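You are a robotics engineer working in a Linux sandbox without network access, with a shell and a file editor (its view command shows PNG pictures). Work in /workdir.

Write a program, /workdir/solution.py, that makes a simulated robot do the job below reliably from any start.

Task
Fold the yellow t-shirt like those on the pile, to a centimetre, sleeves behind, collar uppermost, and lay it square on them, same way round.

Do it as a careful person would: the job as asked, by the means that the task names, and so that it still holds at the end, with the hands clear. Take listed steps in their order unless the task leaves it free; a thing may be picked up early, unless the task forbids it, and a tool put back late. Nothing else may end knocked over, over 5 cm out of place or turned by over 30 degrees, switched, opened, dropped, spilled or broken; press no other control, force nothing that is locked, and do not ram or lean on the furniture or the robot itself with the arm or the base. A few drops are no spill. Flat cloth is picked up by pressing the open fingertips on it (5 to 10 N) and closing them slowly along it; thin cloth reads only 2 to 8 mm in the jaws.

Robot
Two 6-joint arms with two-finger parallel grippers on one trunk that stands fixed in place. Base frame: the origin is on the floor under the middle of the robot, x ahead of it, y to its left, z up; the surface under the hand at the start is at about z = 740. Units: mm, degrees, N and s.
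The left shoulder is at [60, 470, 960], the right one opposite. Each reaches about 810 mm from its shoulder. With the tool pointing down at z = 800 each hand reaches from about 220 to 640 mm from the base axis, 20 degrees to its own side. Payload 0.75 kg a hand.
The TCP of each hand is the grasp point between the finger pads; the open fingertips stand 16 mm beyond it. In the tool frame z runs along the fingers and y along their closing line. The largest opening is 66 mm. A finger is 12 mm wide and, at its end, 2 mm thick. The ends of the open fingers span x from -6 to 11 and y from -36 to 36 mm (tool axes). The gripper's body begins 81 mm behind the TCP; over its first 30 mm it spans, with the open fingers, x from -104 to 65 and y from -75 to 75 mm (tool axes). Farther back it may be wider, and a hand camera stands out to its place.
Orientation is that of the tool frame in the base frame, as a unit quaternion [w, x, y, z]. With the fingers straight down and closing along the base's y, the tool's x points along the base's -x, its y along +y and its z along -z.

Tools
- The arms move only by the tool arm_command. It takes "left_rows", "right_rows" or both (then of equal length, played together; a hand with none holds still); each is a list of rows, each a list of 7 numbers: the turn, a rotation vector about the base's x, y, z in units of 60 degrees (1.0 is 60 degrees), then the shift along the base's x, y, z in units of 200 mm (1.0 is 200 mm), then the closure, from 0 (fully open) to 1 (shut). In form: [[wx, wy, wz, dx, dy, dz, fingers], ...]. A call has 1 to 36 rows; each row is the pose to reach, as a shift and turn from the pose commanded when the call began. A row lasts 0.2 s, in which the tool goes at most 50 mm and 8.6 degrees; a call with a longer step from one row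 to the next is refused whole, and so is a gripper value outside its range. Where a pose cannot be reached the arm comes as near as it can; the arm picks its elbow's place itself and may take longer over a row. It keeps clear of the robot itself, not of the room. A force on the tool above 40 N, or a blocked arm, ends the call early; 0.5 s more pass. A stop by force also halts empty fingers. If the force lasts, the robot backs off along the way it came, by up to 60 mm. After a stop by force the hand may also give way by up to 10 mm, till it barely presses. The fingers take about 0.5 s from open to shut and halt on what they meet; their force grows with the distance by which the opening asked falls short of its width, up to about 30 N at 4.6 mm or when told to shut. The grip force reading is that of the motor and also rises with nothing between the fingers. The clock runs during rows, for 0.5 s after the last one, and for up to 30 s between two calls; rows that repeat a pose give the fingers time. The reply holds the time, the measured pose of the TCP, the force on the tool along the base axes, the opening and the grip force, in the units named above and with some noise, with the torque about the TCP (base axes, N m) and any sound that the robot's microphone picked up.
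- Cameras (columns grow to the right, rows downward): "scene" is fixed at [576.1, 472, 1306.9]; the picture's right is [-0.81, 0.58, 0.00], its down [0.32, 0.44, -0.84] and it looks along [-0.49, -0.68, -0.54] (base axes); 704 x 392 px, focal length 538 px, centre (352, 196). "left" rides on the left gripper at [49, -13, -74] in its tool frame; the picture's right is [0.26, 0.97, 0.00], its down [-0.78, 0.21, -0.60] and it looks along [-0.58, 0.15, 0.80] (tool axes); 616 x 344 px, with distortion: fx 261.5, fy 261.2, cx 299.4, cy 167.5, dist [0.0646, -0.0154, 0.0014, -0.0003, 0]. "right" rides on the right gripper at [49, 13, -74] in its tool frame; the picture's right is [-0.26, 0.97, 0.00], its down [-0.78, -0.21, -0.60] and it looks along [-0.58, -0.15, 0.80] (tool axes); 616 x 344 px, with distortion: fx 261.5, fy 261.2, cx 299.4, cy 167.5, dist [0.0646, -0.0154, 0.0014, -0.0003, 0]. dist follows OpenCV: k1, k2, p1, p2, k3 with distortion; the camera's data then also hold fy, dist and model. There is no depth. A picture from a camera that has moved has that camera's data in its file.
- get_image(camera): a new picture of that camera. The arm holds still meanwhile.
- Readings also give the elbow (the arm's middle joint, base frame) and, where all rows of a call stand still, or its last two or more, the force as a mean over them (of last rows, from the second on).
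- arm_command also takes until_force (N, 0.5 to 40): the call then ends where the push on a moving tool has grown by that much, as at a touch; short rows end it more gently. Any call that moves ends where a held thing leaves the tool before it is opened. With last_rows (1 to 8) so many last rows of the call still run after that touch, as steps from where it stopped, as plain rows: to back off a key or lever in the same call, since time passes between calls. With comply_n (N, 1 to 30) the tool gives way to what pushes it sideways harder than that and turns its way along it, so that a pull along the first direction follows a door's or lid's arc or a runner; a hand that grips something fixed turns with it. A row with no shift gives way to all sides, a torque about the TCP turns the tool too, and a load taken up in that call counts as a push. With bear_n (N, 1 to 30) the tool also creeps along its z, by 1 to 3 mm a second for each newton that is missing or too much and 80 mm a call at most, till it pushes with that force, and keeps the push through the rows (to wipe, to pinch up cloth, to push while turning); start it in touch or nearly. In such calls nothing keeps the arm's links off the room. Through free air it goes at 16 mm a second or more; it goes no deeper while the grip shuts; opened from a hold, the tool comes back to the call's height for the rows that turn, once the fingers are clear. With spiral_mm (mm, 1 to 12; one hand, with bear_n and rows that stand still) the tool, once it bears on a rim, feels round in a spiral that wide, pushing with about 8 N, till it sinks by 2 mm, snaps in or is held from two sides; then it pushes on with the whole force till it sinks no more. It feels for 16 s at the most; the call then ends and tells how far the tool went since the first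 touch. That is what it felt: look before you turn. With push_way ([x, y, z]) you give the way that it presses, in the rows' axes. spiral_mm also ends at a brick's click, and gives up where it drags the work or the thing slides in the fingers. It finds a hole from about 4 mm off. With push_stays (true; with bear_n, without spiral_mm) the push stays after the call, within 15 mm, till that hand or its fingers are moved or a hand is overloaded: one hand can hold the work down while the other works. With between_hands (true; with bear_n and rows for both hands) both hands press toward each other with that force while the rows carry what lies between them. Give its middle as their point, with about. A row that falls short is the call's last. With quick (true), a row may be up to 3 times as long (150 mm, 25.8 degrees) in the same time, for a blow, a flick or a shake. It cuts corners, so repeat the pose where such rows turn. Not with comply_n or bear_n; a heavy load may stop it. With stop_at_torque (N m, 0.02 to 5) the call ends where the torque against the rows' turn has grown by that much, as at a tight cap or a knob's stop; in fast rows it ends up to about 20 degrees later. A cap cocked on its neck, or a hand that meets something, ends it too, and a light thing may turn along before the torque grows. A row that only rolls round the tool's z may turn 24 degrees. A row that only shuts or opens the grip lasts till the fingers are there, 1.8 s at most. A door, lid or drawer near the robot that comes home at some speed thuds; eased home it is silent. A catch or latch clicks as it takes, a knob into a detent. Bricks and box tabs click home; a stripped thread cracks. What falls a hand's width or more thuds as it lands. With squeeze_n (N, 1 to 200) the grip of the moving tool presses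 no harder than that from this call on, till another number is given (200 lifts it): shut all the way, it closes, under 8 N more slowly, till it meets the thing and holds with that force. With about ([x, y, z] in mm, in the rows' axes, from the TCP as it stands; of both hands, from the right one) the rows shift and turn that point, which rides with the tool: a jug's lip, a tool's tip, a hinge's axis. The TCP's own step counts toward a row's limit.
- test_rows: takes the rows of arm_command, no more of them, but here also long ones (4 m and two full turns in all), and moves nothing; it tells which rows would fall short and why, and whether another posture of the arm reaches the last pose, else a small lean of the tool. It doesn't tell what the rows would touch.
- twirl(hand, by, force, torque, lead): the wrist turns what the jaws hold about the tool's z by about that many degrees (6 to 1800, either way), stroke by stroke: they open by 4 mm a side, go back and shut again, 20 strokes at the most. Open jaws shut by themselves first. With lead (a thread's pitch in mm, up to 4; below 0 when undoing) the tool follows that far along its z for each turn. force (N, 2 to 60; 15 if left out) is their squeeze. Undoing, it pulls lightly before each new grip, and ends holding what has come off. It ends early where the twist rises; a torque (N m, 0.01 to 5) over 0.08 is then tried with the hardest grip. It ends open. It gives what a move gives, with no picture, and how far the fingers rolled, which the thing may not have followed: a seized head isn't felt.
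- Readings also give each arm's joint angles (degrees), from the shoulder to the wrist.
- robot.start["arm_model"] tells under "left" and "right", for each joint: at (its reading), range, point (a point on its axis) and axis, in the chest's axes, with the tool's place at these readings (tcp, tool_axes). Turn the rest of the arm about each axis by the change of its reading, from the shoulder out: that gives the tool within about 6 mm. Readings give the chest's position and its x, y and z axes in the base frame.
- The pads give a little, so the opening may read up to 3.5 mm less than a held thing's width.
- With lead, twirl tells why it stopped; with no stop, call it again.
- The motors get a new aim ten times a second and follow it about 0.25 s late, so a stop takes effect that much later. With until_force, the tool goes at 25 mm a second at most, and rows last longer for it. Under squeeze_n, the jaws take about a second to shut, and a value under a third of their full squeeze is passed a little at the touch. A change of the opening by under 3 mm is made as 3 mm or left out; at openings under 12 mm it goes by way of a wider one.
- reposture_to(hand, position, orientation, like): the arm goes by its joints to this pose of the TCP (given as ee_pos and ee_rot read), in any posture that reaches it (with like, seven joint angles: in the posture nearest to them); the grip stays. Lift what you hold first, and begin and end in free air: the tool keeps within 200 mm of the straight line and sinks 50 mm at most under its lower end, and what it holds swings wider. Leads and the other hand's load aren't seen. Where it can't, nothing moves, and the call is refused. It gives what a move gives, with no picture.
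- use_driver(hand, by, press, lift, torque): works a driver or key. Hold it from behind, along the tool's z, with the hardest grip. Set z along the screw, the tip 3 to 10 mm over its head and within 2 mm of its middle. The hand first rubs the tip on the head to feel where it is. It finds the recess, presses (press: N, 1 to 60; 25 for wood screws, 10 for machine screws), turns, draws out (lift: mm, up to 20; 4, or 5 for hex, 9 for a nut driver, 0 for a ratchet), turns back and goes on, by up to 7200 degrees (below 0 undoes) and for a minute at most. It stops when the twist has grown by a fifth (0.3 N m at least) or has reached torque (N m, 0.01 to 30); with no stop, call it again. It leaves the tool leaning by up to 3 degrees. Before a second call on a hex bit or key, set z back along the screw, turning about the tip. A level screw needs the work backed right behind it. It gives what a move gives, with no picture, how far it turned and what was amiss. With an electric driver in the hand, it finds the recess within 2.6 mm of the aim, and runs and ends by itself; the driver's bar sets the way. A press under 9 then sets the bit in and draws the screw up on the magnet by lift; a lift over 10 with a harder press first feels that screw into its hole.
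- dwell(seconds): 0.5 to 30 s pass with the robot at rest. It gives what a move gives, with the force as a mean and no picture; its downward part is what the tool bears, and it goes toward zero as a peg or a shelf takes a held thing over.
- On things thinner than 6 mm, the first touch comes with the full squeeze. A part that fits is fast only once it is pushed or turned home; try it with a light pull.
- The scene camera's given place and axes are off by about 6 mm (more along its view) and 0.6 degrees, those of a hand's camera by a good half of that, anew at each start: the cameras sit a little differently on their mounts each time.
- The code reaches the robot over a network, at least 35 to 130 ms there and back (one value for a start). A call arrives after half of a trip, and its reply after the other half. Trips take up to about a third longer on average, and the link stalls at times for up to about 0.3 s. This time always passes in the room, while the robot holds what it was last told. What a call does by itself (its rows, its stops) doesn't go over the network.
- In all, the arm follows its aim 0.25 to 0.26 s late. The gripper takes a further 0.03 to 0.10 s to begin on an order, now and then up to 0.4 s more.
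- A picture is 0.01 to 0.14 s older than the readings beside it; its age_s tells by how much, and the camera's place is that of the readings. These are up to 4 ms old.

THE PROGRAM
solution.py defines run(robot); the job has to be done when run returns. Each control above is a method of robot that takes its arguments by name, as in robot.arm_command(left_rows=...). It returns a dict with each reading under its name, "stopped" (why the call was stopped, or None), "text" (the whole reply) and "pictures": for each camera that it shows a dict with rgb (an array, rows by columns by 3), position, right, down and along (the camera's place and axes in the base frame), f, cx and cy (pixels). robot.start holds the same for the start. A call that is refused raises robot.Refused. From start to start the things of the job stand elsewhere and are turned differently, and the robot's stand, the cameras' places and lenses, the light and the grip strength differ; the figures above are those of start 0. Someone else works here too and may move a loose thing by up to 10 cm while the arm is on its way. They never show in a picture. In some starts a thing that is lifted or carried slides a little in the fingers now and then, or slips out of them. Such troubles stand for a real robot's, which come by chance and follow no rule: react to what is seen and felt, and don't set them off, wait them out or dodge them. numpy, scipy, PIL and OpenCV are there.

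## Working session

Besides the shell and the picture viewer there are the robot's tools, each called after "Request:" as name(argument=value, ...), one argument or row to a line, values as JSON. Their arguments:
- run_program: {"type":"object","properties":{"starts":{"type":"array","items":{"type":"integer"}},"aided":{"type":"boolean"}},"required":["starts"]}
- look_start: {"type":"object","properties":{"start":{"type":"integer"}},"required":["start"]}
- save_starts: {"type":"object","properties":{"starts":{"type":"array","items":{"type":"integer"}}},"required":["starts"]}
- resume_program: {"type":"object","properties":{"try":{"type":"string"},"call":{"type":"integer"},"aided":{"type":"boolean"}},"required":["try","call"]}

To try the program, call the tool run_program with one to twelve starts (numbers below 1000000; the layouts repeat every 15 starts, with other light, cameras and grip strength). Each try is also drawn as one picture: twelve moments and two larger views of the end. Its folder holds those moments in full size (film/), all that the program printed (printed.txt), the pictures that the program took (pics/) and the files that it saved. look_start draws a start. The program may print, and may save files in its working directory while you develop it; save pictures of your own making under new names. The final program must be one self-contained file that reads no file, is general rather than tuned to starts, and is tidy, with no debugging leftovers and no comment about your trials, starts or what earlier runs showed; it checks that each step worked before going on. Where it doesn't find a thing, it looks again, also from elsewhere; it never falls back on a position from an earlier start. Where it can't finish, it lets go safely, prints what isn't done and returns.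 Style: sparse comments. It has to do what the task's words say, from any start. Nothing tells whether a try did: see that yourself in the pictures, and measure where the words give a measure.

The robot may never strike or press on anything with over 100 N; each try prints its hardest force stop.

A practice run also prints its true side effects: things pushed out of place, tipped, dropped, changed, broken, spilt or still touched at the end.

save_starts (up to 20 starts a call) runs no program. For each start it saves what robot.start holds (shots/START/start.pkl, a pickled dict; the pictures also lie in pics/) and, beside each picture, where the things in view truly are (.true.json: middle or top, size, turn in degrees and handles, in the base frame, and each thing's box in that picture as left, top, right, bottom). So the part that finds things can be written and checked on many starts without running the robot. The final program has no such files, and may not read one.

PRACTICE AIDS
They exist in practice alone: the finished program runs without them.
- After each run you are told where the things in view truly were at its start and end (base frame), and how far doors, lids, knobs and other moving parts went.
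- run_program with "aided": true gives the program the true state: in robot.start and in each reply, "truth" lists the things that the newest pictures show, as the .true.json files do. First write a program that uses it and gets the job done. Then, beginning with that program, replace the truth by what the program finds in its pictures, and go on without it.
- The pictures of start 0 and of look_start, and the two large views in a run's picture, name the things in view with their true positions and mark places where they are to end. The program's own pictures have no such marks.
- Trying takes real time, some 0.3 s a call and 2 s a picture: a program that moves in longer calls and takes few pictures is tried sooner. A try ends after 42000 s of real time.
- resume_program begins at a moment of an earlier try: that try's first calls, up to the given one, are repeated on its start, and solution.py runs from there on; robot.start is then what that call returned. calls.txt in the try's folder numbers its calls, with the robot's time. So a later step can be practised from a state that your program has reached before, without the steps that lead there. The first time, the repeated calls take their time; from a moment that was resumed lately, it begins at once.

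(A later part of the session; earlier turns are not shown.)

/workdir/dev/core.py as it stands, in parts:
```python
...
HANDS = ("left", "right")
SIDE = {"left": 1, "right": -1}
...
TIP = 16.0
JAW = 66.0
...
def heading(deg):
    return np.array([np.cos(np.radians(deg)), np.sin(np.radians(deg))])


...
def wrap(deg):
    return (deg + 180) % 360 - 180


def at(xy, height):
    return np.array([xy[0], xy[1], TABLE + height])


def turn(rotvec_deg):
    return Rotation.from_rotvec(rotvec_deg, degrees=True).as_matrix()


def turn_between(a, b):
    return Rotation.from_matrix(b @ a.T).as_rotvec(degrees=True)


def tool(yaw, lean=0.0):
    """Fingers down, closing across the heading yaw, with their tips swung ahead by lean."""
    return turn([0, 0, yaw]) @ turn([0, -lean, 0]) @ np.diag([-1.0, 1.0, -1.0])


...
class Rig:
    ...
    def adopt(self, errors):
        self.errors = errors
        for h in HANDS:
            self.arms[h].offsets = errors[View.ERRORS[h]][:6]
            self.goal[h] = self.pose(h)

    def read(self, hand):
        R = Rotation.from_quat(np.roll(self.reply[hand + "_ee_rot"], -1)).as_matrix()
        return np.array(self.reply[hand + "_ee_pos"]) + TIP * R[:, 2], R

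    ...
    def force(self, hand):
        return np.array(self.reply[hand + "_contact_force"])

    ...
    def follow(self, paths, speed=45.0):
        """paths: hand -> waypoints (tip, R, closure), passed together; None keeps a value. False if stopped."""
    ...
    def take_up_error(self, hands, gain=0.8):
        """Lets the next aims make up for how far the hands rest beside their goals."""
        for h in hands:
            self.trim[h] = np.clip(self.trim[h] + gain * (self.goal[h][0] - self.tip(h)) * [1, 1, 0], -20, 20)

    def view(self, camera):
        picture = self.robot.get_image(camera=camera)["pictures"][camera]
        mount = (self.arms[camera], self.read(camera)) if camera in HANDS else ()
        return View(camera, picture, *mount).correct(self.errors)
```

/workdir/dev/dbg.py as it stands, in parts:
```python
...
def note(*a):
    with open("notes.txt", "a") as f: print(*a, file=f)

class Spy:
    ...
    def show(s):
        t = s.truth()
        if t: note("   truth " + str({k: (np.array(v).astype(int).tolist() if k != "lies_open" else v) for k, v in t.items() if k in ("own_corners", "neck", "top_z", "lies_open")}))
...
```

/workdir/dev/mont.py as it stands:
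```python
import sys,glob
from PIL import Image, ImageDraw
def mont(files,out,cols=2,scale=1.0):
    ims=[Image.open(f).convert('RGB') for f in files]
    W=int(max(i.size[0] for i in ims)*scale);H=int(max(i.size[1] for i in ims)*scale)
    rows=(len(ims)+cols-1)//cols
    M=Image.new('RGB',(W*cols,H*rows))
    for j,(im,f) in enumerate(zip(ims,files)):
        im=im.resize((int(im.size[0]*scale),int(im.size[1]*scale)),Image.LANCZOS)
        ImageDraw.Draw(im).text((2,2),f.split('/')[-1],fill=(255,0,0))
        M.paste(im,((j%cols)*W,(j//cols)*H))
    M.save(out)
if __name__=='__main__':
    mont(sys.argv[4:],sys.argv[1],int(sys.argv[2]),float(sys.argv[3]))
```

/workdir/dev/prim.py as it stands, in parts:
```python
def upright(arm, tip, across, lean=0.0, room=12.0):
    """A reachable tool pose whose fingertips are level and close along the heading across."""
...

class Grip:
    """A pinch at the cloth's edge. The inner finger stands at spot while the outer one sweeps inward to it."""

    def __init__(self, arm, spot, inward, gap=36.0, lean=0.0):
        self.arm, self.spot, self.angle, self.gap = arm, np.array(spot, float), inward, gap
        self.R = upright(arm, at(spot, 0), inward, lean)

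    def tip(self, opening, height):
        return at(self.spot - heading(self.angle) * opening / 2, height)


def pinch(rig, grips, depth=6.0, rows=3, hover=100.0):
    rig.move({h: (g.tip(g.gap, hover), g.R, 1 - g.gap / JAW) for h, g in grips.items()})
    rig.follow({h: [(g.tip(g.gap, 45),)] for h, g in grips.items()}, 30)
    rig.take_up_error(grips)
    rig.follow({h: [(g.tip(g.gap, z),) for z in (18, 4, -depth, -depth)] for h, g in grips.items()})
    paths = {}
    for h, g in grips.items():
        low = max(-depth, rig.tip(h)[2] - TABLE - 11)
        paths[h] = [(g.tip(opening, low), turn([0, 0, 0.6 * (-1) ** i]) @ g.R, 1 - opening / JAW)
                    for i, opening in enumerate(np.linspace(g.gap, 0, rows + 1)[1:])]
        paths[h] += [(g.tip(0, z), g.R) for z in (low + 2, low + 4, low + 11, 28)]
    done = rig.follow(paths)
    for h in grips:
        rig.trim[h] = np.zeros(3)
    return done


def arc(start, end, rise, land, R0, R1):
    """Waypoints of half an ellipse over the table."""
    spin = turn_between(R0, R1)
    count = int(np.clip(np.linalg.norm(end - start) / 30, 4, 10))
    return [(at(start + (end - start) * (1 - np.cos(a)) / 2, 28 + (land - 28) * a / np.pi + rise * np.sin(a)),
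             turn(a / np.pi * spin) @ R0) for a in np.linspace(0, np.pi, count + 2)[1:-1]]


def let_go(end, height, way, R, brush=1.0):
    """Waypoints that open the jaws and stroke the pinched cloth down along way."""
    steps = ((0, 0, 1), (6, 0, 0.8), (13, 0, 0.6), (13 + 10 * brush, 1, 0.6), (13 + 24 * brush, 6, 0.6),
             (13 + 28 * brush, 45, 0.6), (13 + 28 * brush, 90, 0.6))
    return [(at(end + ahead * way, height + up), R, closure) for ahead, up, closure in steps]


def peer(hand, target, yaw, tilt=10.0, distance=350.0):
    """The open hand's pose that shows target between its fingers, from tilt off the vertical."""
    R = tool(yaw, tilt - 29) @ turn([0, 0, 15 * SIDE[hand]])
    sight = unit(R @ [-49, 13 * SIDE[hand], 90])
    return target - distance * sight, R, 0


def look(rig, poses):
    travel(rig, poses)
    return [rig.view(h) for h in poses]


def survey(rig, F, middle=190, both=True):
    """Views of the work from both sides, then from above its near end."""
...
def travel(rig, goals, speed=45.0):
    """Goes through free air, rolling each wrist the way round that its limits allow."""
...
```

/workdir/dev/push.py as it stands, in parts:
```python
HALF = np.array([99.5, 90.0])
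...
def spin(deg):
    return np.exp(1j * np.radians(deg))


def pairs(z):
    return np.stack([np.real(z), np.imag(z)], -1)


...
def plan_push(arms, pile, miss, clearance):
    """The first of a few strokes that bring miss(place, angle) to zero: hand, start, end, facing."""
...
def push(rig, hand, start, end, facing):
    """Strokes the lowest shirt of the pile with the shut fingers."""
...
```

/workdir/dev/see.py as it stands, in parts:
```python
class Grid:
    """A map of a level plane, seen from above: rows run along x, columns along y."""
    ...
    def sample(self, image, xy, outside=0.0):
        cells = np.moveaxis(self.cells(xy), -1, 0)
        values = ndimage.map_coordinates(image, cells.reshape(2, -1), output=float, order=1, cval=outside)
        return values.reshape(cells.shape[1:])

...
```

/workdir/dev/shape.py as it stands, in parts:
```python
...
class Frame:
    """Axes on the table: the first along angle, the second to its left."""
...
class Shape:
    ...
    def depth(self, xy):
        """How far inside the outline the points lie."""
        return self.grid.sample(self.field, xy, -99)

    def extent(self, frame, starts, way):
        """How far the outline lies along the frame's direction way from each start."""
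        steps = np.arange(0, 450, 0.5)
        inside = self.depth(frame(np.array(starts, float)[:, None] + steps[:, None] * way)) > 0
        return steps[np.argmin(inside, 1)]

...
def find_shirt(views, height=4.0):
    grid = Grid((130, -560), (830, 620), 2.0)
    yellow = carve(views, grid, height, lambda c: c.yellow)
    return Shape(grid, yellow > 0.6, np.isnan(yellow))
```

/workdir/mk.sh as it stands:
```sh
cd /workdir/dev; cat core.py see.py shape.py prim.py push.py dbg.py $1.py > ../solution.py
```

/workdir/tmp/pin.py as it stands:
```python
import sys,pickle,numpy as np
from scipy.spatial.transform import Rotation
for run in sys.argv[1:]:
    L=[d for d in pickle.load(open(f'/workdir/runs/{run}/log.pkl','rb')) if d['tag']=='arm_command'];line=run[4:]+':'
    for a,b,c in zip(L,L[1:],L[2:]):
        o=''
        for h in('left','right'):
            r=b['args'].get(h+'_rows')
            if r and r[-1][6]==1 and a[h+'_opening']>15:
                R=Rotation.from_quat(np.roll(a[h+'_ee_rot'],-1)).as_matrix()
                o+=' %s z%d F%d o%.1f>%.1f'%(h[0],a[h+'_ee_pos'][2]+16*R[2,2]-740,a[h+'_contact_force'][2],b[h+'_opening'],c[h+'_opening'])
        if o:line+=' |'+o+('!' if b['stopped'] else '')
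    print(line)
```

```bash
cd /workdir; cat >> dev/dbg.py <<'E'

BASKETS = {0:(565,305),1:(625,430),2:(560,440),3:(550,290),4:(610,250),5:(555,320),6:(645,440),7:(570,270),8:(550,320),9:(575,385),10:(575,190),11:(610,250),12:(550,310),13:(585,270),14:(600,255)}
def true_pile(spy):
    for d in spy.log[::-1]:
        T = sorted([t for t in d.get("truth") or [] if "folded" in t["name"]], key=lambda t: -t["centre"][2])
        if T:
            note("   pile", [(*map(int, t["centre"]), int(wrap(t["yaw"] + 90))) for t in T])
            return Frame(T[0]["centre"][:2], wrap(T[0]["yaw"] + 90))

def true_clearance(k, shirt=None):
    g = Grid((100, -700), (900, 700), 4.0); b = BASKETS[k % 15]
    m = (g.xy[..., 0] < 190) | ((g.xy[..., 0] > b[0]) & (g.xy[..., 1] > b[1]))
    if shirt: m |= shirt.depth(g.xy) > 0
    f = 4 * (ndimage.distance_transform_edt(~m) - ndimage.distance_transform_edt(m))
    return lambda xy: g.sample(f, xy)

def shift_pile(rig, spy, pile, miss, clearance):
    for n in range(8):
        if miss(complex(*pile.origin), pile.angle) < 6: break
        s = plan_push(rig.arms, pile, miss, clearance)
        if s is None: note("no push"); break
        note("push", s[0], np.round(s[1]), np.round(s[2]), round(s[3]))
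        other = HANDS[s[0] == "left"]
        travel(rig, {other: (at((330, SIDE[other] * 380), 300), tool(-SIDE[other] * 20))})
        push(rig, *s)
        c = pairs(s[2]) + 90 * heading(s[3])
        look(rig, {"right": peer("right", at(c, 60), 20, 12, 300)})
        pile = true_pile(spy)
    return pile
E
cat > dev/e7.py <<'E'

def probe(rig, robot):
    for yaw, lean in ((-135, 30), (-135, 10), (-90, 25), (-90, 0), (-45, 30), (0, 0)):
        out = []
        for w in (90, 70, 55, 40, 25):
            call = {}
            for h in HANDS:
                s = SIDE[h]; R = tool(yaw * s, lean); tip0, R0 = rig.told[h]; tip = at((320, s * w), 200)
                call[h + "_rows"] = [[*map(float, turn_between(R0, R) / 60), *map(float, (tip - tip0 - TIP * (R - R0)[:, 2]) / 200), 1.0]]
            t = robot.test_rows(**call)["text"]
            out.append("%d: %s" % (w, t[:130].replace("\n", " ")))
        note(yaw, lean, "\n     ".join(out))

def transfer(rig, spy, F, shirt, pile, V):
    grips, ends, R1 = {}, {}, {}
    for h in HANDS:
        s = SIDE[h]; d = heading(-s * V["d"])
        w = shirt.extent(F, [(60, 0)], [0, s])[0]
        c = np.array([V["u"], s * (w - V["in"])])
        grips[h] = g = Grip(rig.arms[h], F(c), F.angle - s * V["d"], V["gap"], V["lean"])
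        g.R = turn(-V["tilt"] * np.append(heading(g.angle + 90), 0)) @ g.R
        ends[h] = np.array([HALF[0] - c[0], s * 0.0 + c[1]])
    w = (ends["left"][1] - ends["right"][1]) / 2
    travel(rig, {h: (g.tip(g.gap, 170), g.R) for h, g in grips.items()})
    pinch(rig, grips, 5, 4, 110)
    rig.view("scene")
    path = {}
    for h, g in grips.items():
        s = SIDE[h]; P = lambda u, z: at(pile((u, s * w)), z); e = ends[h][0]
        Rm = tool(F.angle - s * 90, 28); Rp = tool(pile.angle - s * 90, 28)
        R1[h] = upright(g.arm, P(e, 80), pile.angle + s * 45, 20)
        path[h] = [(at(g.spot + 25 * F.axes[0], 90),), (at(g.spot + 80 * F.axes[0], 170), Rm), (at(g.spot + 110 * F.axes[0], 280),), (P(-125, 280), Rp)]
    rig.follow(path, 35)
    rig.view("scene")
    for h, g in grips.items():
        s = SIDE[h]; P = lambda u, z: at(pile((u, s * w)), z); e = ends[h][0]; L = 99 + e
        path[h] = [(P(-115, 61 + L + 5),), (P(e - 45, 61 + 55), R1[h]), (P(e - 4, 61 + 24),)]
    rig.follow(path, 30)
    rig.view("scene")
    rig.take_up_error(HANDS)
    rig.follow({h: let_go(pile((ends[h][0], SIDE[h] * w)), 61 + 18, heading(pile.angle + SIDE[h] * 45), R1[h], 0.2) for h in HANDS})
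    for h in HANDS: rig.trim[h] = np.zeros(3)

def go(rig, spy, k):
    V = dict(d=45, u=48, gap=54, lean=28, tilt=8); V["in"] = 24
    rig.adopt(pickle.load(open("/workdir/runs/009_start26/cal.pkl", "rb")))
    F = Frame((228, 10.8), -1.1)
    shirt = find_shirt(survey(rig, F, 120), 14); spy.show()
    probe(rig, spy.r)
    look(rig, {"right": peer("right", at((470, -290), 60), 20, 12, 300)})
    home = pile = true_pile(spy)
    load = lambda p, t: np.maximum(abs(p + (60 + 70j) * spin(t) - (60 + 470j)) - 700, 0) + 2 * np.maximum(abs(t - 10) - 25, 0)
    pile = shift_pile(rig, spy, pile, load, true_clearance(k, shirt))
    note("TRANSFER")
    transfer(rig, spy, F, shirt, pile, V)
    look(rig, {"right": peer("right", at(pile.origin, 70), pile.angle + 90, 25, 280), "left": peer("left", at(pile.origin, 70), -70, 45, 400)})
    look(rig, {"right": peer("right", at(pile.origin, 70), pile.angle, 0, 260)})
    rig.view("scene"); spy.show()
    back = lambda p, t: np.maximum(np.hypot(abs(p - complex(*home.origin)), 2 * (t - home.angle)) - 14, 0)
    pile = shift_pile(rig, spy, true_pile(spy), back, true_clearance(k))
    rig.view("scene"); spy.show()
E
sh mk.sh e7; python3 -c "import solution"
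```

```text
(no output)
```

Request:
resume_program(
  try="009_start26",
  call=76,
  aided=true,
)

```text
start 26: the program ran to its end; ended at 214 s after 71 calls; force stops 1, the hardest at 55 N; side effects: none; picture: runs/010_start26/film.png
truly, at the start (base frame, mm): small yellow t-shirt middle [390.0, 34.0, 763.0], its own corners (two of the hem, then the upper outer ends) [[299.0, 42.0, 742.0], [348.0, -35.0, 755.0], [416.0, -67.0, 751.0], [387.0, 141.0, 741.0]], the middle of its top edge [482.0, -31.0, 754.0], 24% lying open; folded small t-shirt middle [472.0, -287.0, 791.0], turned -59.0 degrees; folded small t-shirt middle [468.0, -286.0, 770.0], turned -58.0 degrees; folded small t-shirt middle [467.0, -293.0, 750.0], turned -61.0 degrees
truly, at the end (base frame, mm): small yellow t-shirt middle [329.0, 14.0, 753.0], its own corners (two of the hem, then the upper outer ends) [[225.0, 80.0, 759.0], [244.0, -64.0, 766.0], [330.0, -6.0, 768.0], [340.0, -12.0, 745.0]], the middle of its top edge [238.0, 13.0, 742.0], 30% lying open; folded small t-shirt middle [478.0, -292.0, 791.0], turned -57.0 degrees; folded small t-shirt middle [477.0, -295.0, 770.0], turned -55.0 degrees; folded small t-shirt middle [472.0, -294.0, 750.0], turned -57.0 degrees
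  [20] STOPPED stopped in row 2 (left hand): the force on the tool passed its limit at 55 N (the readings are from after the 
real time 275
```

```bash
cd /workdir; cut -c1-210 runs/010_start26/notes.txt
```

```text
[1] t=143.1 r=2 rows=2 | l [ 357  200 1077] e[11  0 -1] F[-4  3 -1] o65.6 | r [ 346 -183 1078] e[ 8 -3  0] F[-2 -2 -1] o66.0
[4] t=146.6 r=6 rows=12 | l [ 285    6 1074] e[ -73 -193   -3] F[ 2 -3  2] o65.6 | r [ 265 -314 1079] e[ -81 -132    0] F[4 3 3] o66.0
   truth {'top_z': 785, 'own_corners': [[242, 65, 767], [249, -61, 769], [333, -11, 768], [343, -16, 745]], 'lies_open': 0.3, 'neck': [241, 12, 742]}
-135 30 90: every row is in reach
     70: every row is in reach
     55: every row is in reach
     40: every row is in reach
     25: every row is in reach
-135 10 90: every row is in reach
     70: every row is in reach
     55: every row is in reach
     40: every row is in reach
     25: every row is in reach
-90 25 90: every row is in reach
     70: every row is in reach
     55: every row is in reach
     40: every row is in reach
     25: every row is in reach
-90 0 90: every row is in reach
     70: every row is in reach
     55: left hand would fall short: row 1 (row 1: the arm would meet the other arm; short by 9.0 mm and 4.0 degrees; another posture of th
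     40: left hand would fall short: row 1 (row 1: the arm would meet the other arm; short by 24.0 mm and 12.0 degrees; another posture of 
     25: every row is in reach
-45 30 90: every row is in reach
     70: every row is in reach
     55: every row is in reach
     40: every row is in reach
     25: every row is in reach
0 0 90: every row is in reach
     70: every row is in reach
     55: every row is in reach
     40: right hand would fall short: row 1 (row 1: the arm would meet the other arm; short by 7.0 mm and 2.0 degrees; no clear posture rea
     25: left hand would fall short: row 1 (row 1: the arm would meet the other arm; short by 9.0 mm and 2.0 degrees; another posture of th
[7] t=154.5 r=5 rows=6 | r [ 413 -314 1096] e[149   0  20] F[-9 -5 -6] o66.0
   pile [(472, -287, 791, 31), (468, -286, 770, 32), (467, -293, 750, 29)]
push right (518-364j) (467-278j) 121
[9] t=157.7 r=7 rows=11 | l [ 338  381 1041] e[ 58 376 -32] F[ 5 -2  2] o65.6
[10] t=160.9 r=9 rows=12 | r [ 535 -390  876] e[ 124  -79 -218] F[1 0 3] o0.0
[11] t=162.2 r=4 rows=3 | r [ 535 -389  777] e[ -2  -1 -95] F[2 0 2] o0.0
[12] t=165.5 r=20 rows=13 | r [ 475 -295  743] e[-61  92 -29] F[10  0 -1] o0.0
[13] t=167.0 r=6 rows=4 | r [ 485 -312  866] e[  9 -29 118] F[ 0  0 -4] o0.0
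[14] t=170.2 r=8 rows=12 | r [ 366 -223 1093] e[-125   85  215] F[4 4 2] o66.0
   pile [(425, -214, 791, 32), (424, -217, 770, 33), (423, -223, 750, 31)]
TRANSFER
[16] t=174.5 r=10 rows=16 | l [259 106 906] e[ -77 -277 -133] F[-4  4  1] o65.6 | r [ 259 -103  919] e[-103  119 -175] F[2 1 2] o66.0
[17] t=175.7 r=3 rows=2 | l [261 104 850] e[  1   2 -55] F[ 1 -1  3] o53.7 | r [ 260 -103  860] e[  2  -3 -53] F[1 1 2] o53.9
[18] t=177.0 r=3 rows=3 | l [259 105 785] e[  0   2 -61] F[2 0 3] o53.7 | r [ 259 -103  794] e[  0  -3 -59] F[1 2 3] o53.9
[19] t=178.5 r=24 rows=4 | l [258 105 744] e[  1   2 -37] F[-6 14 27] o55.2 | r [ 260 -104  748] e[  1  -4 -39] F[ -5 -13  26] o55.9
[20] t=179.4 r=17 rows=8 | l [262 101 744] e[ 6 -1 12] F[ 2 -3  7] o49.3 | r [ 255 -108  746] e[ -6 -10   9] F[ -6 -14  17] o29.7
   STOPPED stopped in row 2 (left hand): the force on the tool passed its limit at 55 N (the readings are from after the stop); the commanded pose is now the measured one
[22] t=185.1 r=40 rows=24 | l [ 265 -210 1019] e[   3 -311  275] F[-1  6  0] o26.8 | r [ 373 -344 1020] e[ 119 -236  274] F[7 1 1] o27.3
[24] t=188.2 r=5 rows=11 | l [ 417 -121  830] e[ 148   95 -197] F[0 0 2] o26.8 | r [ 513 -256  831] e[ 147   93 -191] F[-6 -2  1] o27.3
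[26] t=190.4 r=4 rows=7 | l [ 419 -107  885] e[ 1 21 54] F[ 1 -2 -4] o26.2 | r [ 533 -259  897] e[20  0 69] F[ 1  0 -4] o26.2
[27] t=193.3 r=5 rows=10 | l [ 330   50 1081] e[-97 163 165] F[ 6 -8  4] o66.0 | r [ 500 -309 1057] e[-35 -46 144] F[12  5  4] o65.6
[30] t=196.9 r=6 rows=12 | r [ 433 -211 1073] e[-58 104   8] F[-11  -7  -8] o65.6
   truth {'top_z': 779, 'own_corners': [[225, 80, 759], [244, -64, 766], [330, -6, 768], [340, -12, 745]], 'lies_open': 0.3, 'neck': [238, 13, 742]}
   pile [(425, -214, 791, 32), (424, -217, 770, 33), (423, -223, 750, 31)]
push right (377-138j) (430-222j) 302
[33] t=200.2 r=6 rows=10 | l [ 332  387 1038] e[  0 336 -54] F[ 6 -2  2] o66.0
[34] t=202.3 r=4 rows=14 | r [ 402 -164 1072] e[-24  51   0] F[-4 -4 -3] o0.0
   !! right hand out of reach, approached as far as the arm can: row 7 (row 7: joint 5 at its end (1 is at the shoulder); short by 5.0 mm and 4.0 degrees)
[35] t=204.6 r=5 rows=8 | r [ 362 -113  874] e[ -40   51 -198] F[0 0 3] o0.0
[36] t=205.8 r=3 rows=3 | r [ 366 -112  776] e[  1  -1 -95] F[0 2 3] o0.0
[37] t=209.1 r=16 rows=13 | r [ 423 -211  742] e[ 57 -98 -29] F[ 5  7 -1] o0.0
[38] t=210.6 r=6 rows=4 | r [ 410 -193  865] e[-19  21 118] F[ 0  0 -5] o0.0
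[39] t=214.1 r=8 rows=14 | r [ 422 -319 1093] e[   9 -130  216] F[6 2 4] o66.0
   pile [(478, -292, 791, 33), (477, -295, 770, 35), (472, -294, 750, 33)]
   truth {'top_z': 779, 'own_corners': [[225, 80, 759], [244, -64, 766], [330, -6, 768], [340, -12, 745]], 'lies_open': 0.3, 'neck': [238, 13, 742]}
```

View /workdir/runs/010_start26/film.png

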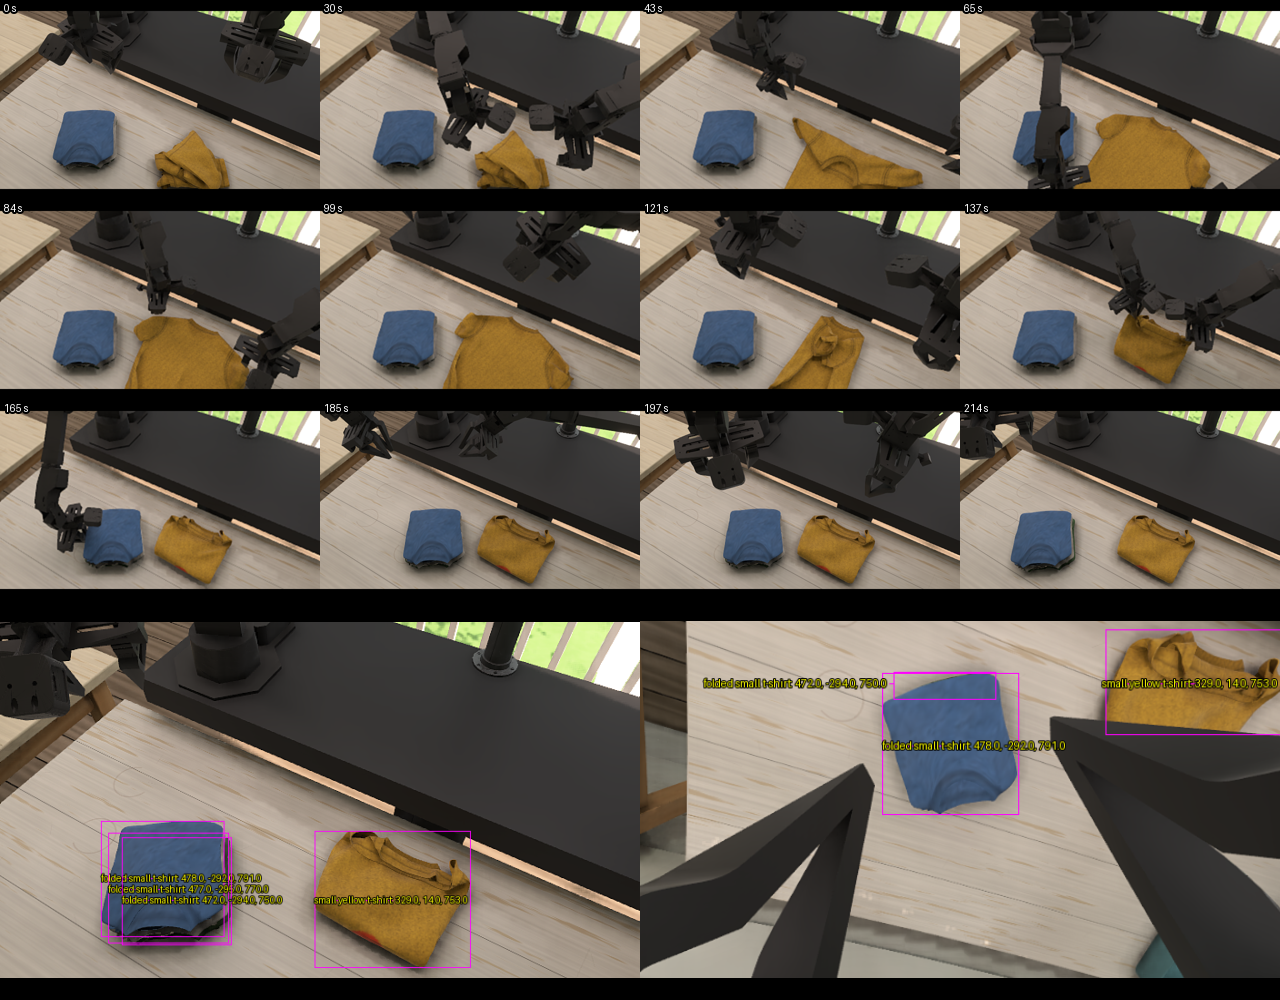

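```bash
cd /workdir; grep -n "bear_n" dev/*.py | head; python3 tmp/pin.py 009_start{15,18,19,20,22,23,25,26,29} | cut -c1-330; python3 - <<'E'
import pickle
L=pickle.load(open('runs/010_start26/log.pkl','rb'))
print(L[20]['text'][:1500])
E
```

```text
dev/e2.py:12:    r = g.move(left=(None, None, 0.3), n=6, kw=dict(bear_n=6)); print(r["text"])
dev/e2.py:14:    r = g.move(left=(None, None, 1.0), n=8, kw=dict(bear_n=6)); print(r["text"])
start15: | l z1 F10 o4.7>39.1 r z1 F20 o2.0>39.6 | l z0 F11 o2.4>2.3 r z0 F16 o2.3>2.3 | l z0 F9 o2.2>2.2 r z0 F19 o2.9>2.9 | l z0 F9 o4.9>4.9 r z0 F30 o4.6>4.6 | l z-1 F10 o0.0>0.0 r z3 F20 o2.6>2.4 | r z0 F18 o3.4>3.4
start18: | l z4 F9 o3.9>39.6 r z0 F18 o1.8>39.8 | l z2 F6 o2.1>2.1 r z0 F11 o2.5>2.5 | l z2 F5 o2.0>26.5 r z0 F13 o2.9>26.9 | l z3 F3 o2.2>2.2 r z1 F13 o3.2>3.2 | l z4 F12 o3.1>2.9 r z2 F10 o2.7>2.7 | r z2 F5 o4.4>4.4
start19: | l z2 F10 o4.0>40.0 r z2 F11 o2.2>39.1 | l z0 F8 o2.2>2.2 r z3 F9 o2.5>2.5 | l z0 F7 o2.2>26.4 r z2 F10 o2.8>26.7 | l z1 F7 o2.2>2.2 r z3 F7 o2.8>2.8 | l z5 F12 o2.8>2.8 r z9 F5 o2.8>2.8 | r z5 F2 o4.0>4.0
start20: | l z2 F8 o4.0>40.0 r z0 F20 o1.8>39.8 | l z1 F6 o2.2>2.2 r z0 F11 o2.5>2.5 | l z1 F6 o2.2>26.8 r z2 F14 o2.8>26.2 | l z3 F5 o2.0>2.0 r z1 F15 o3.8>3.8 | l z0 F4 o0.0>0.0 r z0 F14 o0.0>0.0 | r z17 F16 o0.0>0.0
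start22: | l z3 F10 o4.1>40.0 r z5 F16 o2.6>39.2 | l z3 F6 o2.2>2.2 r z3 F12 o2.6>2.6 | l z4 F9 o3.3>3.3 r z4 F14 o4.1>4.1 | l z5 F5 o5.9>5.9 r z6 F14 o2.2>2.2 | r z5 F14 o5.9>5.9
start23: | l z2 F9 o3.8>39.7 r z0 F11 o4.0>39.4 | l z2 F7 o2.2>2.1 r z2 F10 o3.4>3.4 | l z1 F8 o2.2>2.2 r z1 F7 o2.6>2.6 | l z2 F4 o1.9>1.9 r z3 F11 o3.5>3.5 | l z2 F11 o1.8>1.8 r z4 F9 o1.9>1.9 | r z3 F11 o3.5>3.4
start25: | l z6 F10 o4.4>39.3 r z3 F20 o2.8>39.7 | l z4 F8 o2.4>2.4 r z2 F12 o3.9>3.9 | l z4 F7 o2.1>26.5 r z3 F18 o3.6>26.5 | l z4 F7 o3.6>3.6 r z2 F13 o2.8>2.8 | l z8 F10 o3.3>3.3 r z6 F15 o2.9>2.9 | r z6 F15 o5.9>5.8
start26: | l z3 F9 o4.0>39.8 r z3 F15 o2.2>40.0 | l z0 F8 o2.6>2.6 r z5 F11 o2.2>2.2 | l z2 F12 o3.5>26.4 r z2 F5 o2.2>26.0 | l z2 F7 o4.4>4.4 r z3 F8 o3.1>3.1 | l z6 F12 o2.9>2.6 r z6 F10 o2.4>2.2 | r z6 F8 o6.6>6.6
start29: | l z1 F8 o4.1>40.1 r z1 F19 o2.0>39.8 | l z0 F9 o2.4>2.4 r z1 F12 o2.4>2.4 | l z0 F5 o2.7>2.7 r z2 F11 o3.1>3.1 | l z1 F7 o3.7>3.7 r z3 F14 o3.1>3.1 | l z1 F9 o0.0>0.0 r z1 F15 o3.1>3.1 | r z5 F18 o7.1>7.1
t: 179.4
left_ee_pos: [265.7, 107.4, 757.7]
left_ee_rot: [0.157, 0.914, 0.329, -0.18]
left_contact_force: [1.5, -2.9, 6.6]
left_moment: [0.12, -0.02, -0.06]
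left_opening: 49.3
left_grip_force: 0.1
left_joint angles: [48.3, 31.9, 0.0, 114.0, 49.8, 35.0, -134.0]
left_elbow: [199.0, 314.1, 1183.0]
right_ee_pos: [258.5, -114.9, 759.9]
right_ee_rot: [-0.159, 0.897, -0.359, -0.201]
right_contact_force: [-6.0, -13.7, 17.0]
right_moment: [-0.48, 0.21, 0.02]
right_opening: 29.7
right_grip_force: 6.0
right_joint angles: [47.4, 30.9, 0.0, 116.8, 54.4, 35.6, -135.3]
right_elbow: [199.0, -319.0, 1186.7]
left joints allow a turn about the tool's z of: [40.0, -310.0]
right joints allow a turn about the tool's z of: [310.0, -30.0]
chest position: [-0.3, -0.2, 960.1]
chest axes: [[1.0, 0.0, 0.0003], [0.0, 1.0, 0.0003], [-0.0003, -0.0003, 1.0]]
stops so far: 1, the hardest at 55 N
stopped in row 2 (left hand): the force on the tool passed its limit at 55 N (the readings are from after the stop); the commanded pose is now the measured one
```

```bash
cd /workdir; python3 - <<'E'
s=open('dev/prim.py').read()
a=s.index('class Grip');b=s.index('def arc(')
s=s[:a]+'''class Grip:
    """A pinch at the cloth's edge. The inner finger stands at spot while the outer one sweeps inward to it."""

    def __init__(self, arm, spot, inward, gap=36.0, lean=0.0, dip=1.0):
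        self.arm, self.spot, self.angle, self.gap = arm, np.array(spot, float), inward, gap
        self.R = turn(-dip * np.append(heading(inward + 90), 0)) @ upright(arm, at(spot, 0), inward, lean)

    def tip(self, opening, height):
        """Where the hand is when its lower fingertip is at that height."""
        lowest = abs(self.R[2, 1]) * opening / 2 + 6 * abs(self.R[2, 0])
        return at(self.spot - heading(self.angle) * opening / 2, height + lowest)


def pinch(rig, grips, rows=3, hover=100.0):
    travel(rig, {h: (g.tip(g.gap, hover), g.R, 1 - g.gap / JAW) for h, g in grips.items()})
    rig.follow({h: [(g.tip(g.gap, 45),)] for h, g in grips.items()}, 30)
    rig.take_up_error(grips)
    sag = {h: np.clip(rig.goal[h][0][2] - rig.tip(h)[2], -8, 8) for h in grips}
    rig.follow({h: [(g.tip(g.gap, z + sag[h] / 2),) for z in (18, 4, -5, -5)] for h, g in grips.items()})
    paths = {}
    for h, g in grips.items():
        low = -5 + sag[h] / 2 + np.clip((rig.force(h)[2] - 9) / 2.5, -3, 8)
        paths[h] = [(g.tip(opening, low), turn([0, 0, 0.6 * (-1) ** i]) @ g.R, 1 - opening / JAW)
                    for i, opening in enumerate(np.linspace(g.gap, 0, rows + 1)[1:])]
        paths[h] += [(g.tip(0, z), g.R) for z in (low + 1, low + 3, low + 11, 28)]
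    done = rig.follow(paths)
    for h in grips:
        rig.trim[h] = np.zeros(3)
    return done


'''+s[b:]
open('dev/prim.py','w').write(s)
s=open('dev/e7.py').read()
s=s.replace('''V["gap"], V["lean"])
        g.R = turn(-V["tilt"] * np.append(heading(g.angle + 90), 0)) @ g.R''','''V["gap"], V["lean"], V["tilt"])''')
s=s.replace("    travel(rig, {h: (g.tip(g.gap, 170), g.R) for h, g in grips.items()})\n    pinch(rig, grips, 5, 4, 110)","    if not pinch(rig, grips, 4, 130): return")
s=s.replace("lean=28, tilt=8","lean=15, tilt=4").replace("    probe(rig, spy.r)\n","")
s=s[:s.index("    back = lambda")]
s=s.replace('''    look(rig, {"right": peer("right", at((470, -290), 60), 20, 12, 300)})
    home = pile = true_pile(spy)''','''    pile = Frame((425, -214), 32)''').replace("    pile = shift_pile(rig, spy, pile, load, true_clearance(k, shirt))\n","")
open('dev/e7.py','w').write(s)
E
sh mk.sh e7; python3 -c "import solution"; sed -n 88,96p runs/010_start26/calls.txt
```

```text
88 148.8 s test_rows
89 149.0 s test_rows
90 149.1 s test_rows
91 149.3 s test_rows
92 149.5 s test_rows
93 149.6 s test_rows
94 149.8 s test_rows
95 149.9 s test_rows
96 150.1 s test_rows
```

```bash
cd /workdir; grep -n "17[01]\.[0-9] s" runs/010_start26/calls.txt
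```

```text
120:120 170.2 s arm_command
121:121 170.4 s get_image
```

Request:
resume_program(
  try="010_start26",
  call=121,
  aided=true,
)

```text
start 26: the program ran to its end; ended at 205 s after 22 calls; force stops 0; side effects: tee pile was pushed out of place; picture: runs/011_start26/film.png
truly, at the start (base frame, mm): small yellow t-shirt middle [390.0, 34.0, 763.0], its own corners (two of the hem, then the upper outer ends) [[299.0, 42.0, 742.0], [348.0, -35.0, 755.0], [416.0, -67.0, 751.0], [387.0, 141.0, 741.0]], the middle of its top edge [482.0, -31.0, 754.0], 24% lying open; folded small t-shirt middle [472.0, -287.0, 791.0], turned -59.0 degrees; folded small t-shirt middle [468.0, -286.0, 770.0], turned -58.0 degrees; folded small t-shirt middle [467.0, -293.0, 750.0], turned -61.0 degrees
truly, at the end (base frame, mm): small yellow t-shirt middle [367.0, -212.0, 794.0], its own corners (two of the hem, then the upper outer ends) [[477.0, -105.0, 804.0], [504.0, -231.0, 822.0], [347.0, -355.0, 741.0], [336.0, -191.0, 810.0]], the middle of its top edge [312.0, -164.0, 742.0], 40% lying open; folded small t-shirt middle [425.0, -214.0, 791.0], turned -58.0 degrees; folded small t-shirt middle [424.0, -217.0, 770.0], turned -57.0 degrees; folded small t-shirt middle [423.0, -223.0, 750.0], turned -59.0 degrees
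real time 338
```

```bash
cd /workdir; cut -c1-210 runs/011_start26/notes.txt; python3 dev/mont.py tmp/a.png 3 0.9 $(ls runs/011_start26/pics/*.png | tail -8)
```

```text
[1] t=173.6 r=7 rows=12 | l [ 358  202 1075] e[  21 -180   34] F[-5  4 -3] o65.6 | r [ 346 -182 1077] e[-20  41 -16] F[7 7 4] o66.0
[4] t=177.1 r=7 rows=12 | l [ 283    9 1070] e[ -74 -191   -6] F[ 3 -3  2] o65.6 | r [ 261 -315 1082] e[ -85 -132    3] F[4 3 4] o66.0
   truth {'top_z': 785, 'own_corners': [[242, 65, 767], [249, -61, 769], [333, -11, 768], [343, -16, 745]], 'lies_open': 0.3, 'neck': [241, 12, 742]}
TRANSFER
[7] t=182.0 r=9 rows=16 | l [260 104 873] e[ -20   98 -201] F[ 0 -1  2] o53.7 | r [ 255 -102  884] e[  -9  213 -191] F[0 1 3] o53.9
[8] t=183.5 r=4 rows=3 | l [258 104 789] e[ -3   3 -82] F[ 1 -1  4] o53.7 | r [ 254 -101  798] e[ -3  -4 -78] F[2 0 2] o53.9
[9] t=185.0 r=17 rows=4 | l [260 101 744] e[  0   0 -43] F[-3  6 15] o53.0 | r [ 255 -101  745] e[ -3  -4 -46] F[-3 -6 10] o54.8
[10] t=187.8 r=57 rows=8 | l [275  87 757] e[ 15 -11  21] F[ 0 -1 -5] o4.8 | r [271 -84 765] e[ 9 10 28] F[ 0  2 -5] o2.2
[12] t=193.3 r=85 rows=23 | l [ 270 -214 1022] e[ -10 -292  254] F[0 0 3] o4.6 | r [ 364 -349 1023] e[  83 -273  251] F[8 2 0] o2.2
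[14] t=196.3 r=63 rows=11 | l [ 419 -124  828] e[ 149   93 -199] F[0 0 3] o4.4 | r [ 502 -262  830] e[ 137   86 -192] F[-7 -2  1] o2.2
[16] t=198.6 r=39 rows=7 | l [ 423 -106  887] e[ 5 23 56] F[ 1 -3 -4] o26.0 | r [ 532 -260  899] e[20 -1 71] F[ 1  0 -5] o26.2
[17] t=201.4 r=20 rows=10 | l [ 334   47 1080] e[-92 159 165] F[  6 -10   4] o66.0 | r [ 490 -315 1060] e[-52 -59 148] F[10  3  2] o66.0
[20] t=204.8 r=7 rows=12 | r [ 426 -216 1067] e[-65  99   2] F[11  8  6] o66.0
   truth {'top_z': 840, 'own_corners': [[477, -105, 804], [504, -231, 822], [347, -355, 741], [336, -191, 810]], 'lies_open': 0.4, 'neck': [312, -164, 742]}
```

View /workdir/tmp/a.png

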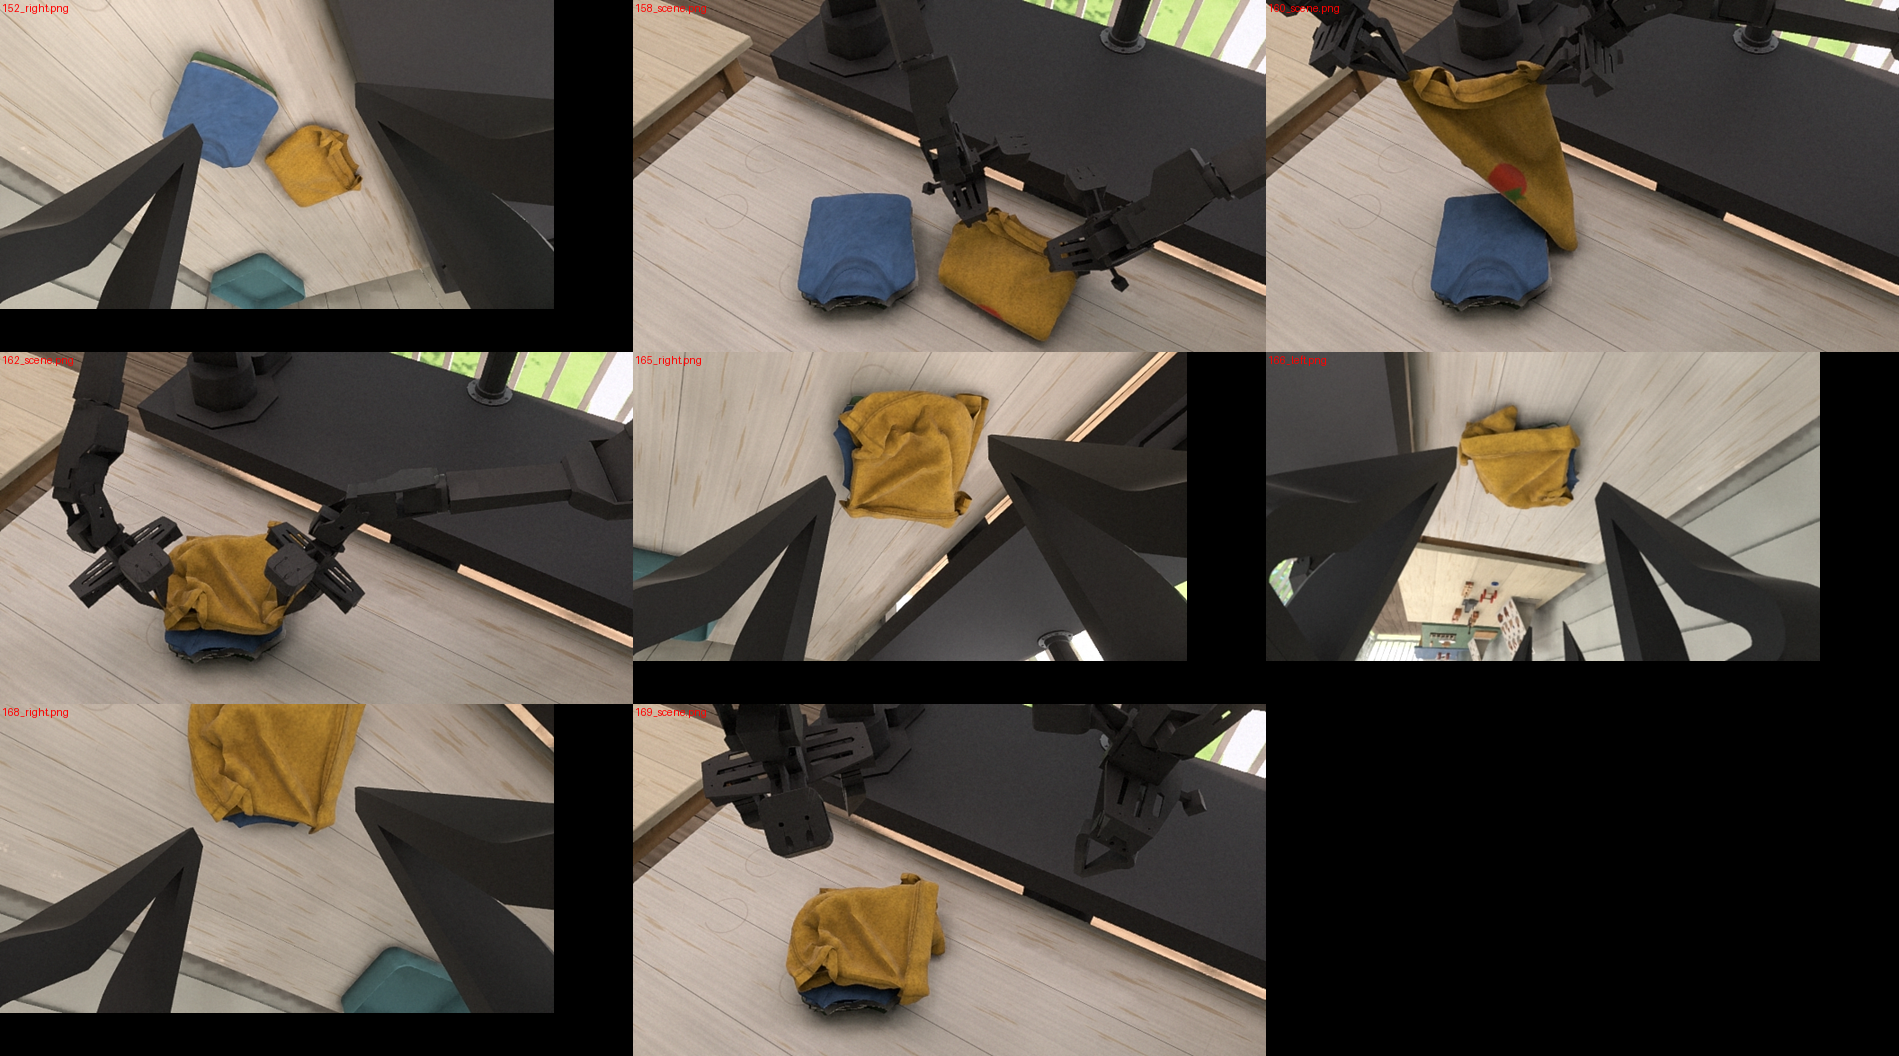

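```bash
cd /workdir; sed -i 's/V = dict(d=45, u=48, gap=54, lean=15, tilt=4); V\["in"\] = 24/V = dict(d=45, u=48, gap=64, lean=15, tilt=4); V["in"] = 52/' dev/e7.py; sed -i 's/shirt = find_shirt(survey(rig, F, 120), 14)/shirt = find_shirt(survey(rig, F, 120, False), 14)/' dev/e7.py; sh mk.sh e7; grep -n 'V = dict' solution.py
```

```text
774:    V = dict(d=45, u=48, gap=64, lean=15, tilt=4); V["in"] = 52
```

Request:
resume_program(
  try="010_start26",
  call=121,
  aided=true,
)

```text
start 26: the program ran to its end; ended at 200 s after 19 calls; force stops 0; side effects: tee pile was pushed out of place; picture: runs/012_start26/film.png
truly, at the start (base frame, mm): small yellow t-shirt middle [390.0, 34.0, 763.0], its own corners (two of the hem, then the upper outer ends) [[299.0, 42.0, 742.0], [348.0, -35.0, 755.0], [416.0, -67.0, 751.0], [387.0, 141.0, 741.0]], the middle of its top edge [482.0, -31.0, 754.0], 24% lying open; folded small t-shirt middle [472.0, -287.0, 791.0], turned -59.0 degrees; folded small t-shirt middle [468.0, -286.0, 770.0], turned -58.0 degrees; folded small t-shirt middle [467.0, -293.0, 750.0], turned -61.0 degrees
truly, at the end (base frame, mm): small yellow t-shirt middle [387.0, -216.0, 807.0], its own corners (two of the hem, then the upper outer ends) [[475.0, -97.0, 795.0], [520.0, -215.0, 822.0], [285.0, -327.0, 741.0], [420.0, -249.0, 831.0]], the middle of its top edge [371.0, -166.0, 837.0], 39% lying open; folded small t-shirt middle [426.0, -208.0, 791.0], turned -56.0 degrees; folded small t-shirt middle [424.0, -211.0, 770.0], turned -55.0 degrees; folded small t-shirt middle [423.0, -218.0, 750.0], turned -57.0 degrees
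real time 334
```

```bash
cd /workdir; cut -c1-210 runs/012_start26/notes.txt | sed -n 3,12p; python3 dev/mont.py tmp/a.png 3 0.8 $(ls runs/012_start26/pics/*.png | tail -7 | grep -v left)
```

```text
TRANSFER
[4] t=176.7 r=6 rows=8 | l [258  81 874] e[-100 -119 -203] F[0 0 1] o65.6 | r [251 -75 884] e[ -96  108 -195] F[1 2 3] o66.0
[5] t=178.0 r=3 rows=3 | l [257  78 791] e[  0   3 -81] F[ 0 -1  3] o65.6 | r [250 -75 799] e[ -5  -2 -77] F[2 2 3] o66.0
[6] t=179.5 r=23 rows=4 | l [254  74 743] e[ -1  -2 -44] F[-1  3 11] o65.3 | r [253 -73 747] e[ -2   0 -44] F[-3 -4 10] o65.6
[7] t=181.7 r=50 rows=8 | l [270  57 755] e[ 17 -15  19] F[ 0 -1 -4] o6.8 | r [273 -57 764] e[13 13 27] F[ 2  3 -5] o4.2
[9] t=187.4 r=89 rows=23 | l [ 283 -239 1019] e[   7 -288  250] F[ 0 -1  2] o6.6 | r [ 348 -324 1023] e[  65 -276  251] F[8 3 0] o4.2
[11] t=190.8 r=63 rows=12 | l [ 429 -151  830] e[ 147   90 -197] F[-1 -1  2] o6.6 | r [ 487 -237  830] e[ 137   87 -192] F[-6 -3  1] o4.0
[13] t=193.0 r=49 rows=7 | l [ 437 -130  886] e[ 7 24 54] F[ 2 -4 -4] o26.0 | r [ 519 -236  900] e[21 -2 72] F[ 0  0 -4] o26.2
[14] t=195.8 r=18 rows=10 | l [ 335   47 1080] e[-105  182  164] F[ 5 -7  1] o66.0 | r [ 490 -315 1060] e[-38 -82 147] F[13  4  5] o66.0
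[17] t=199.3 r=7 rows=12 | r [ 426 -216 1066] e[-65  99   1] F[13  8  6] o66.0
```

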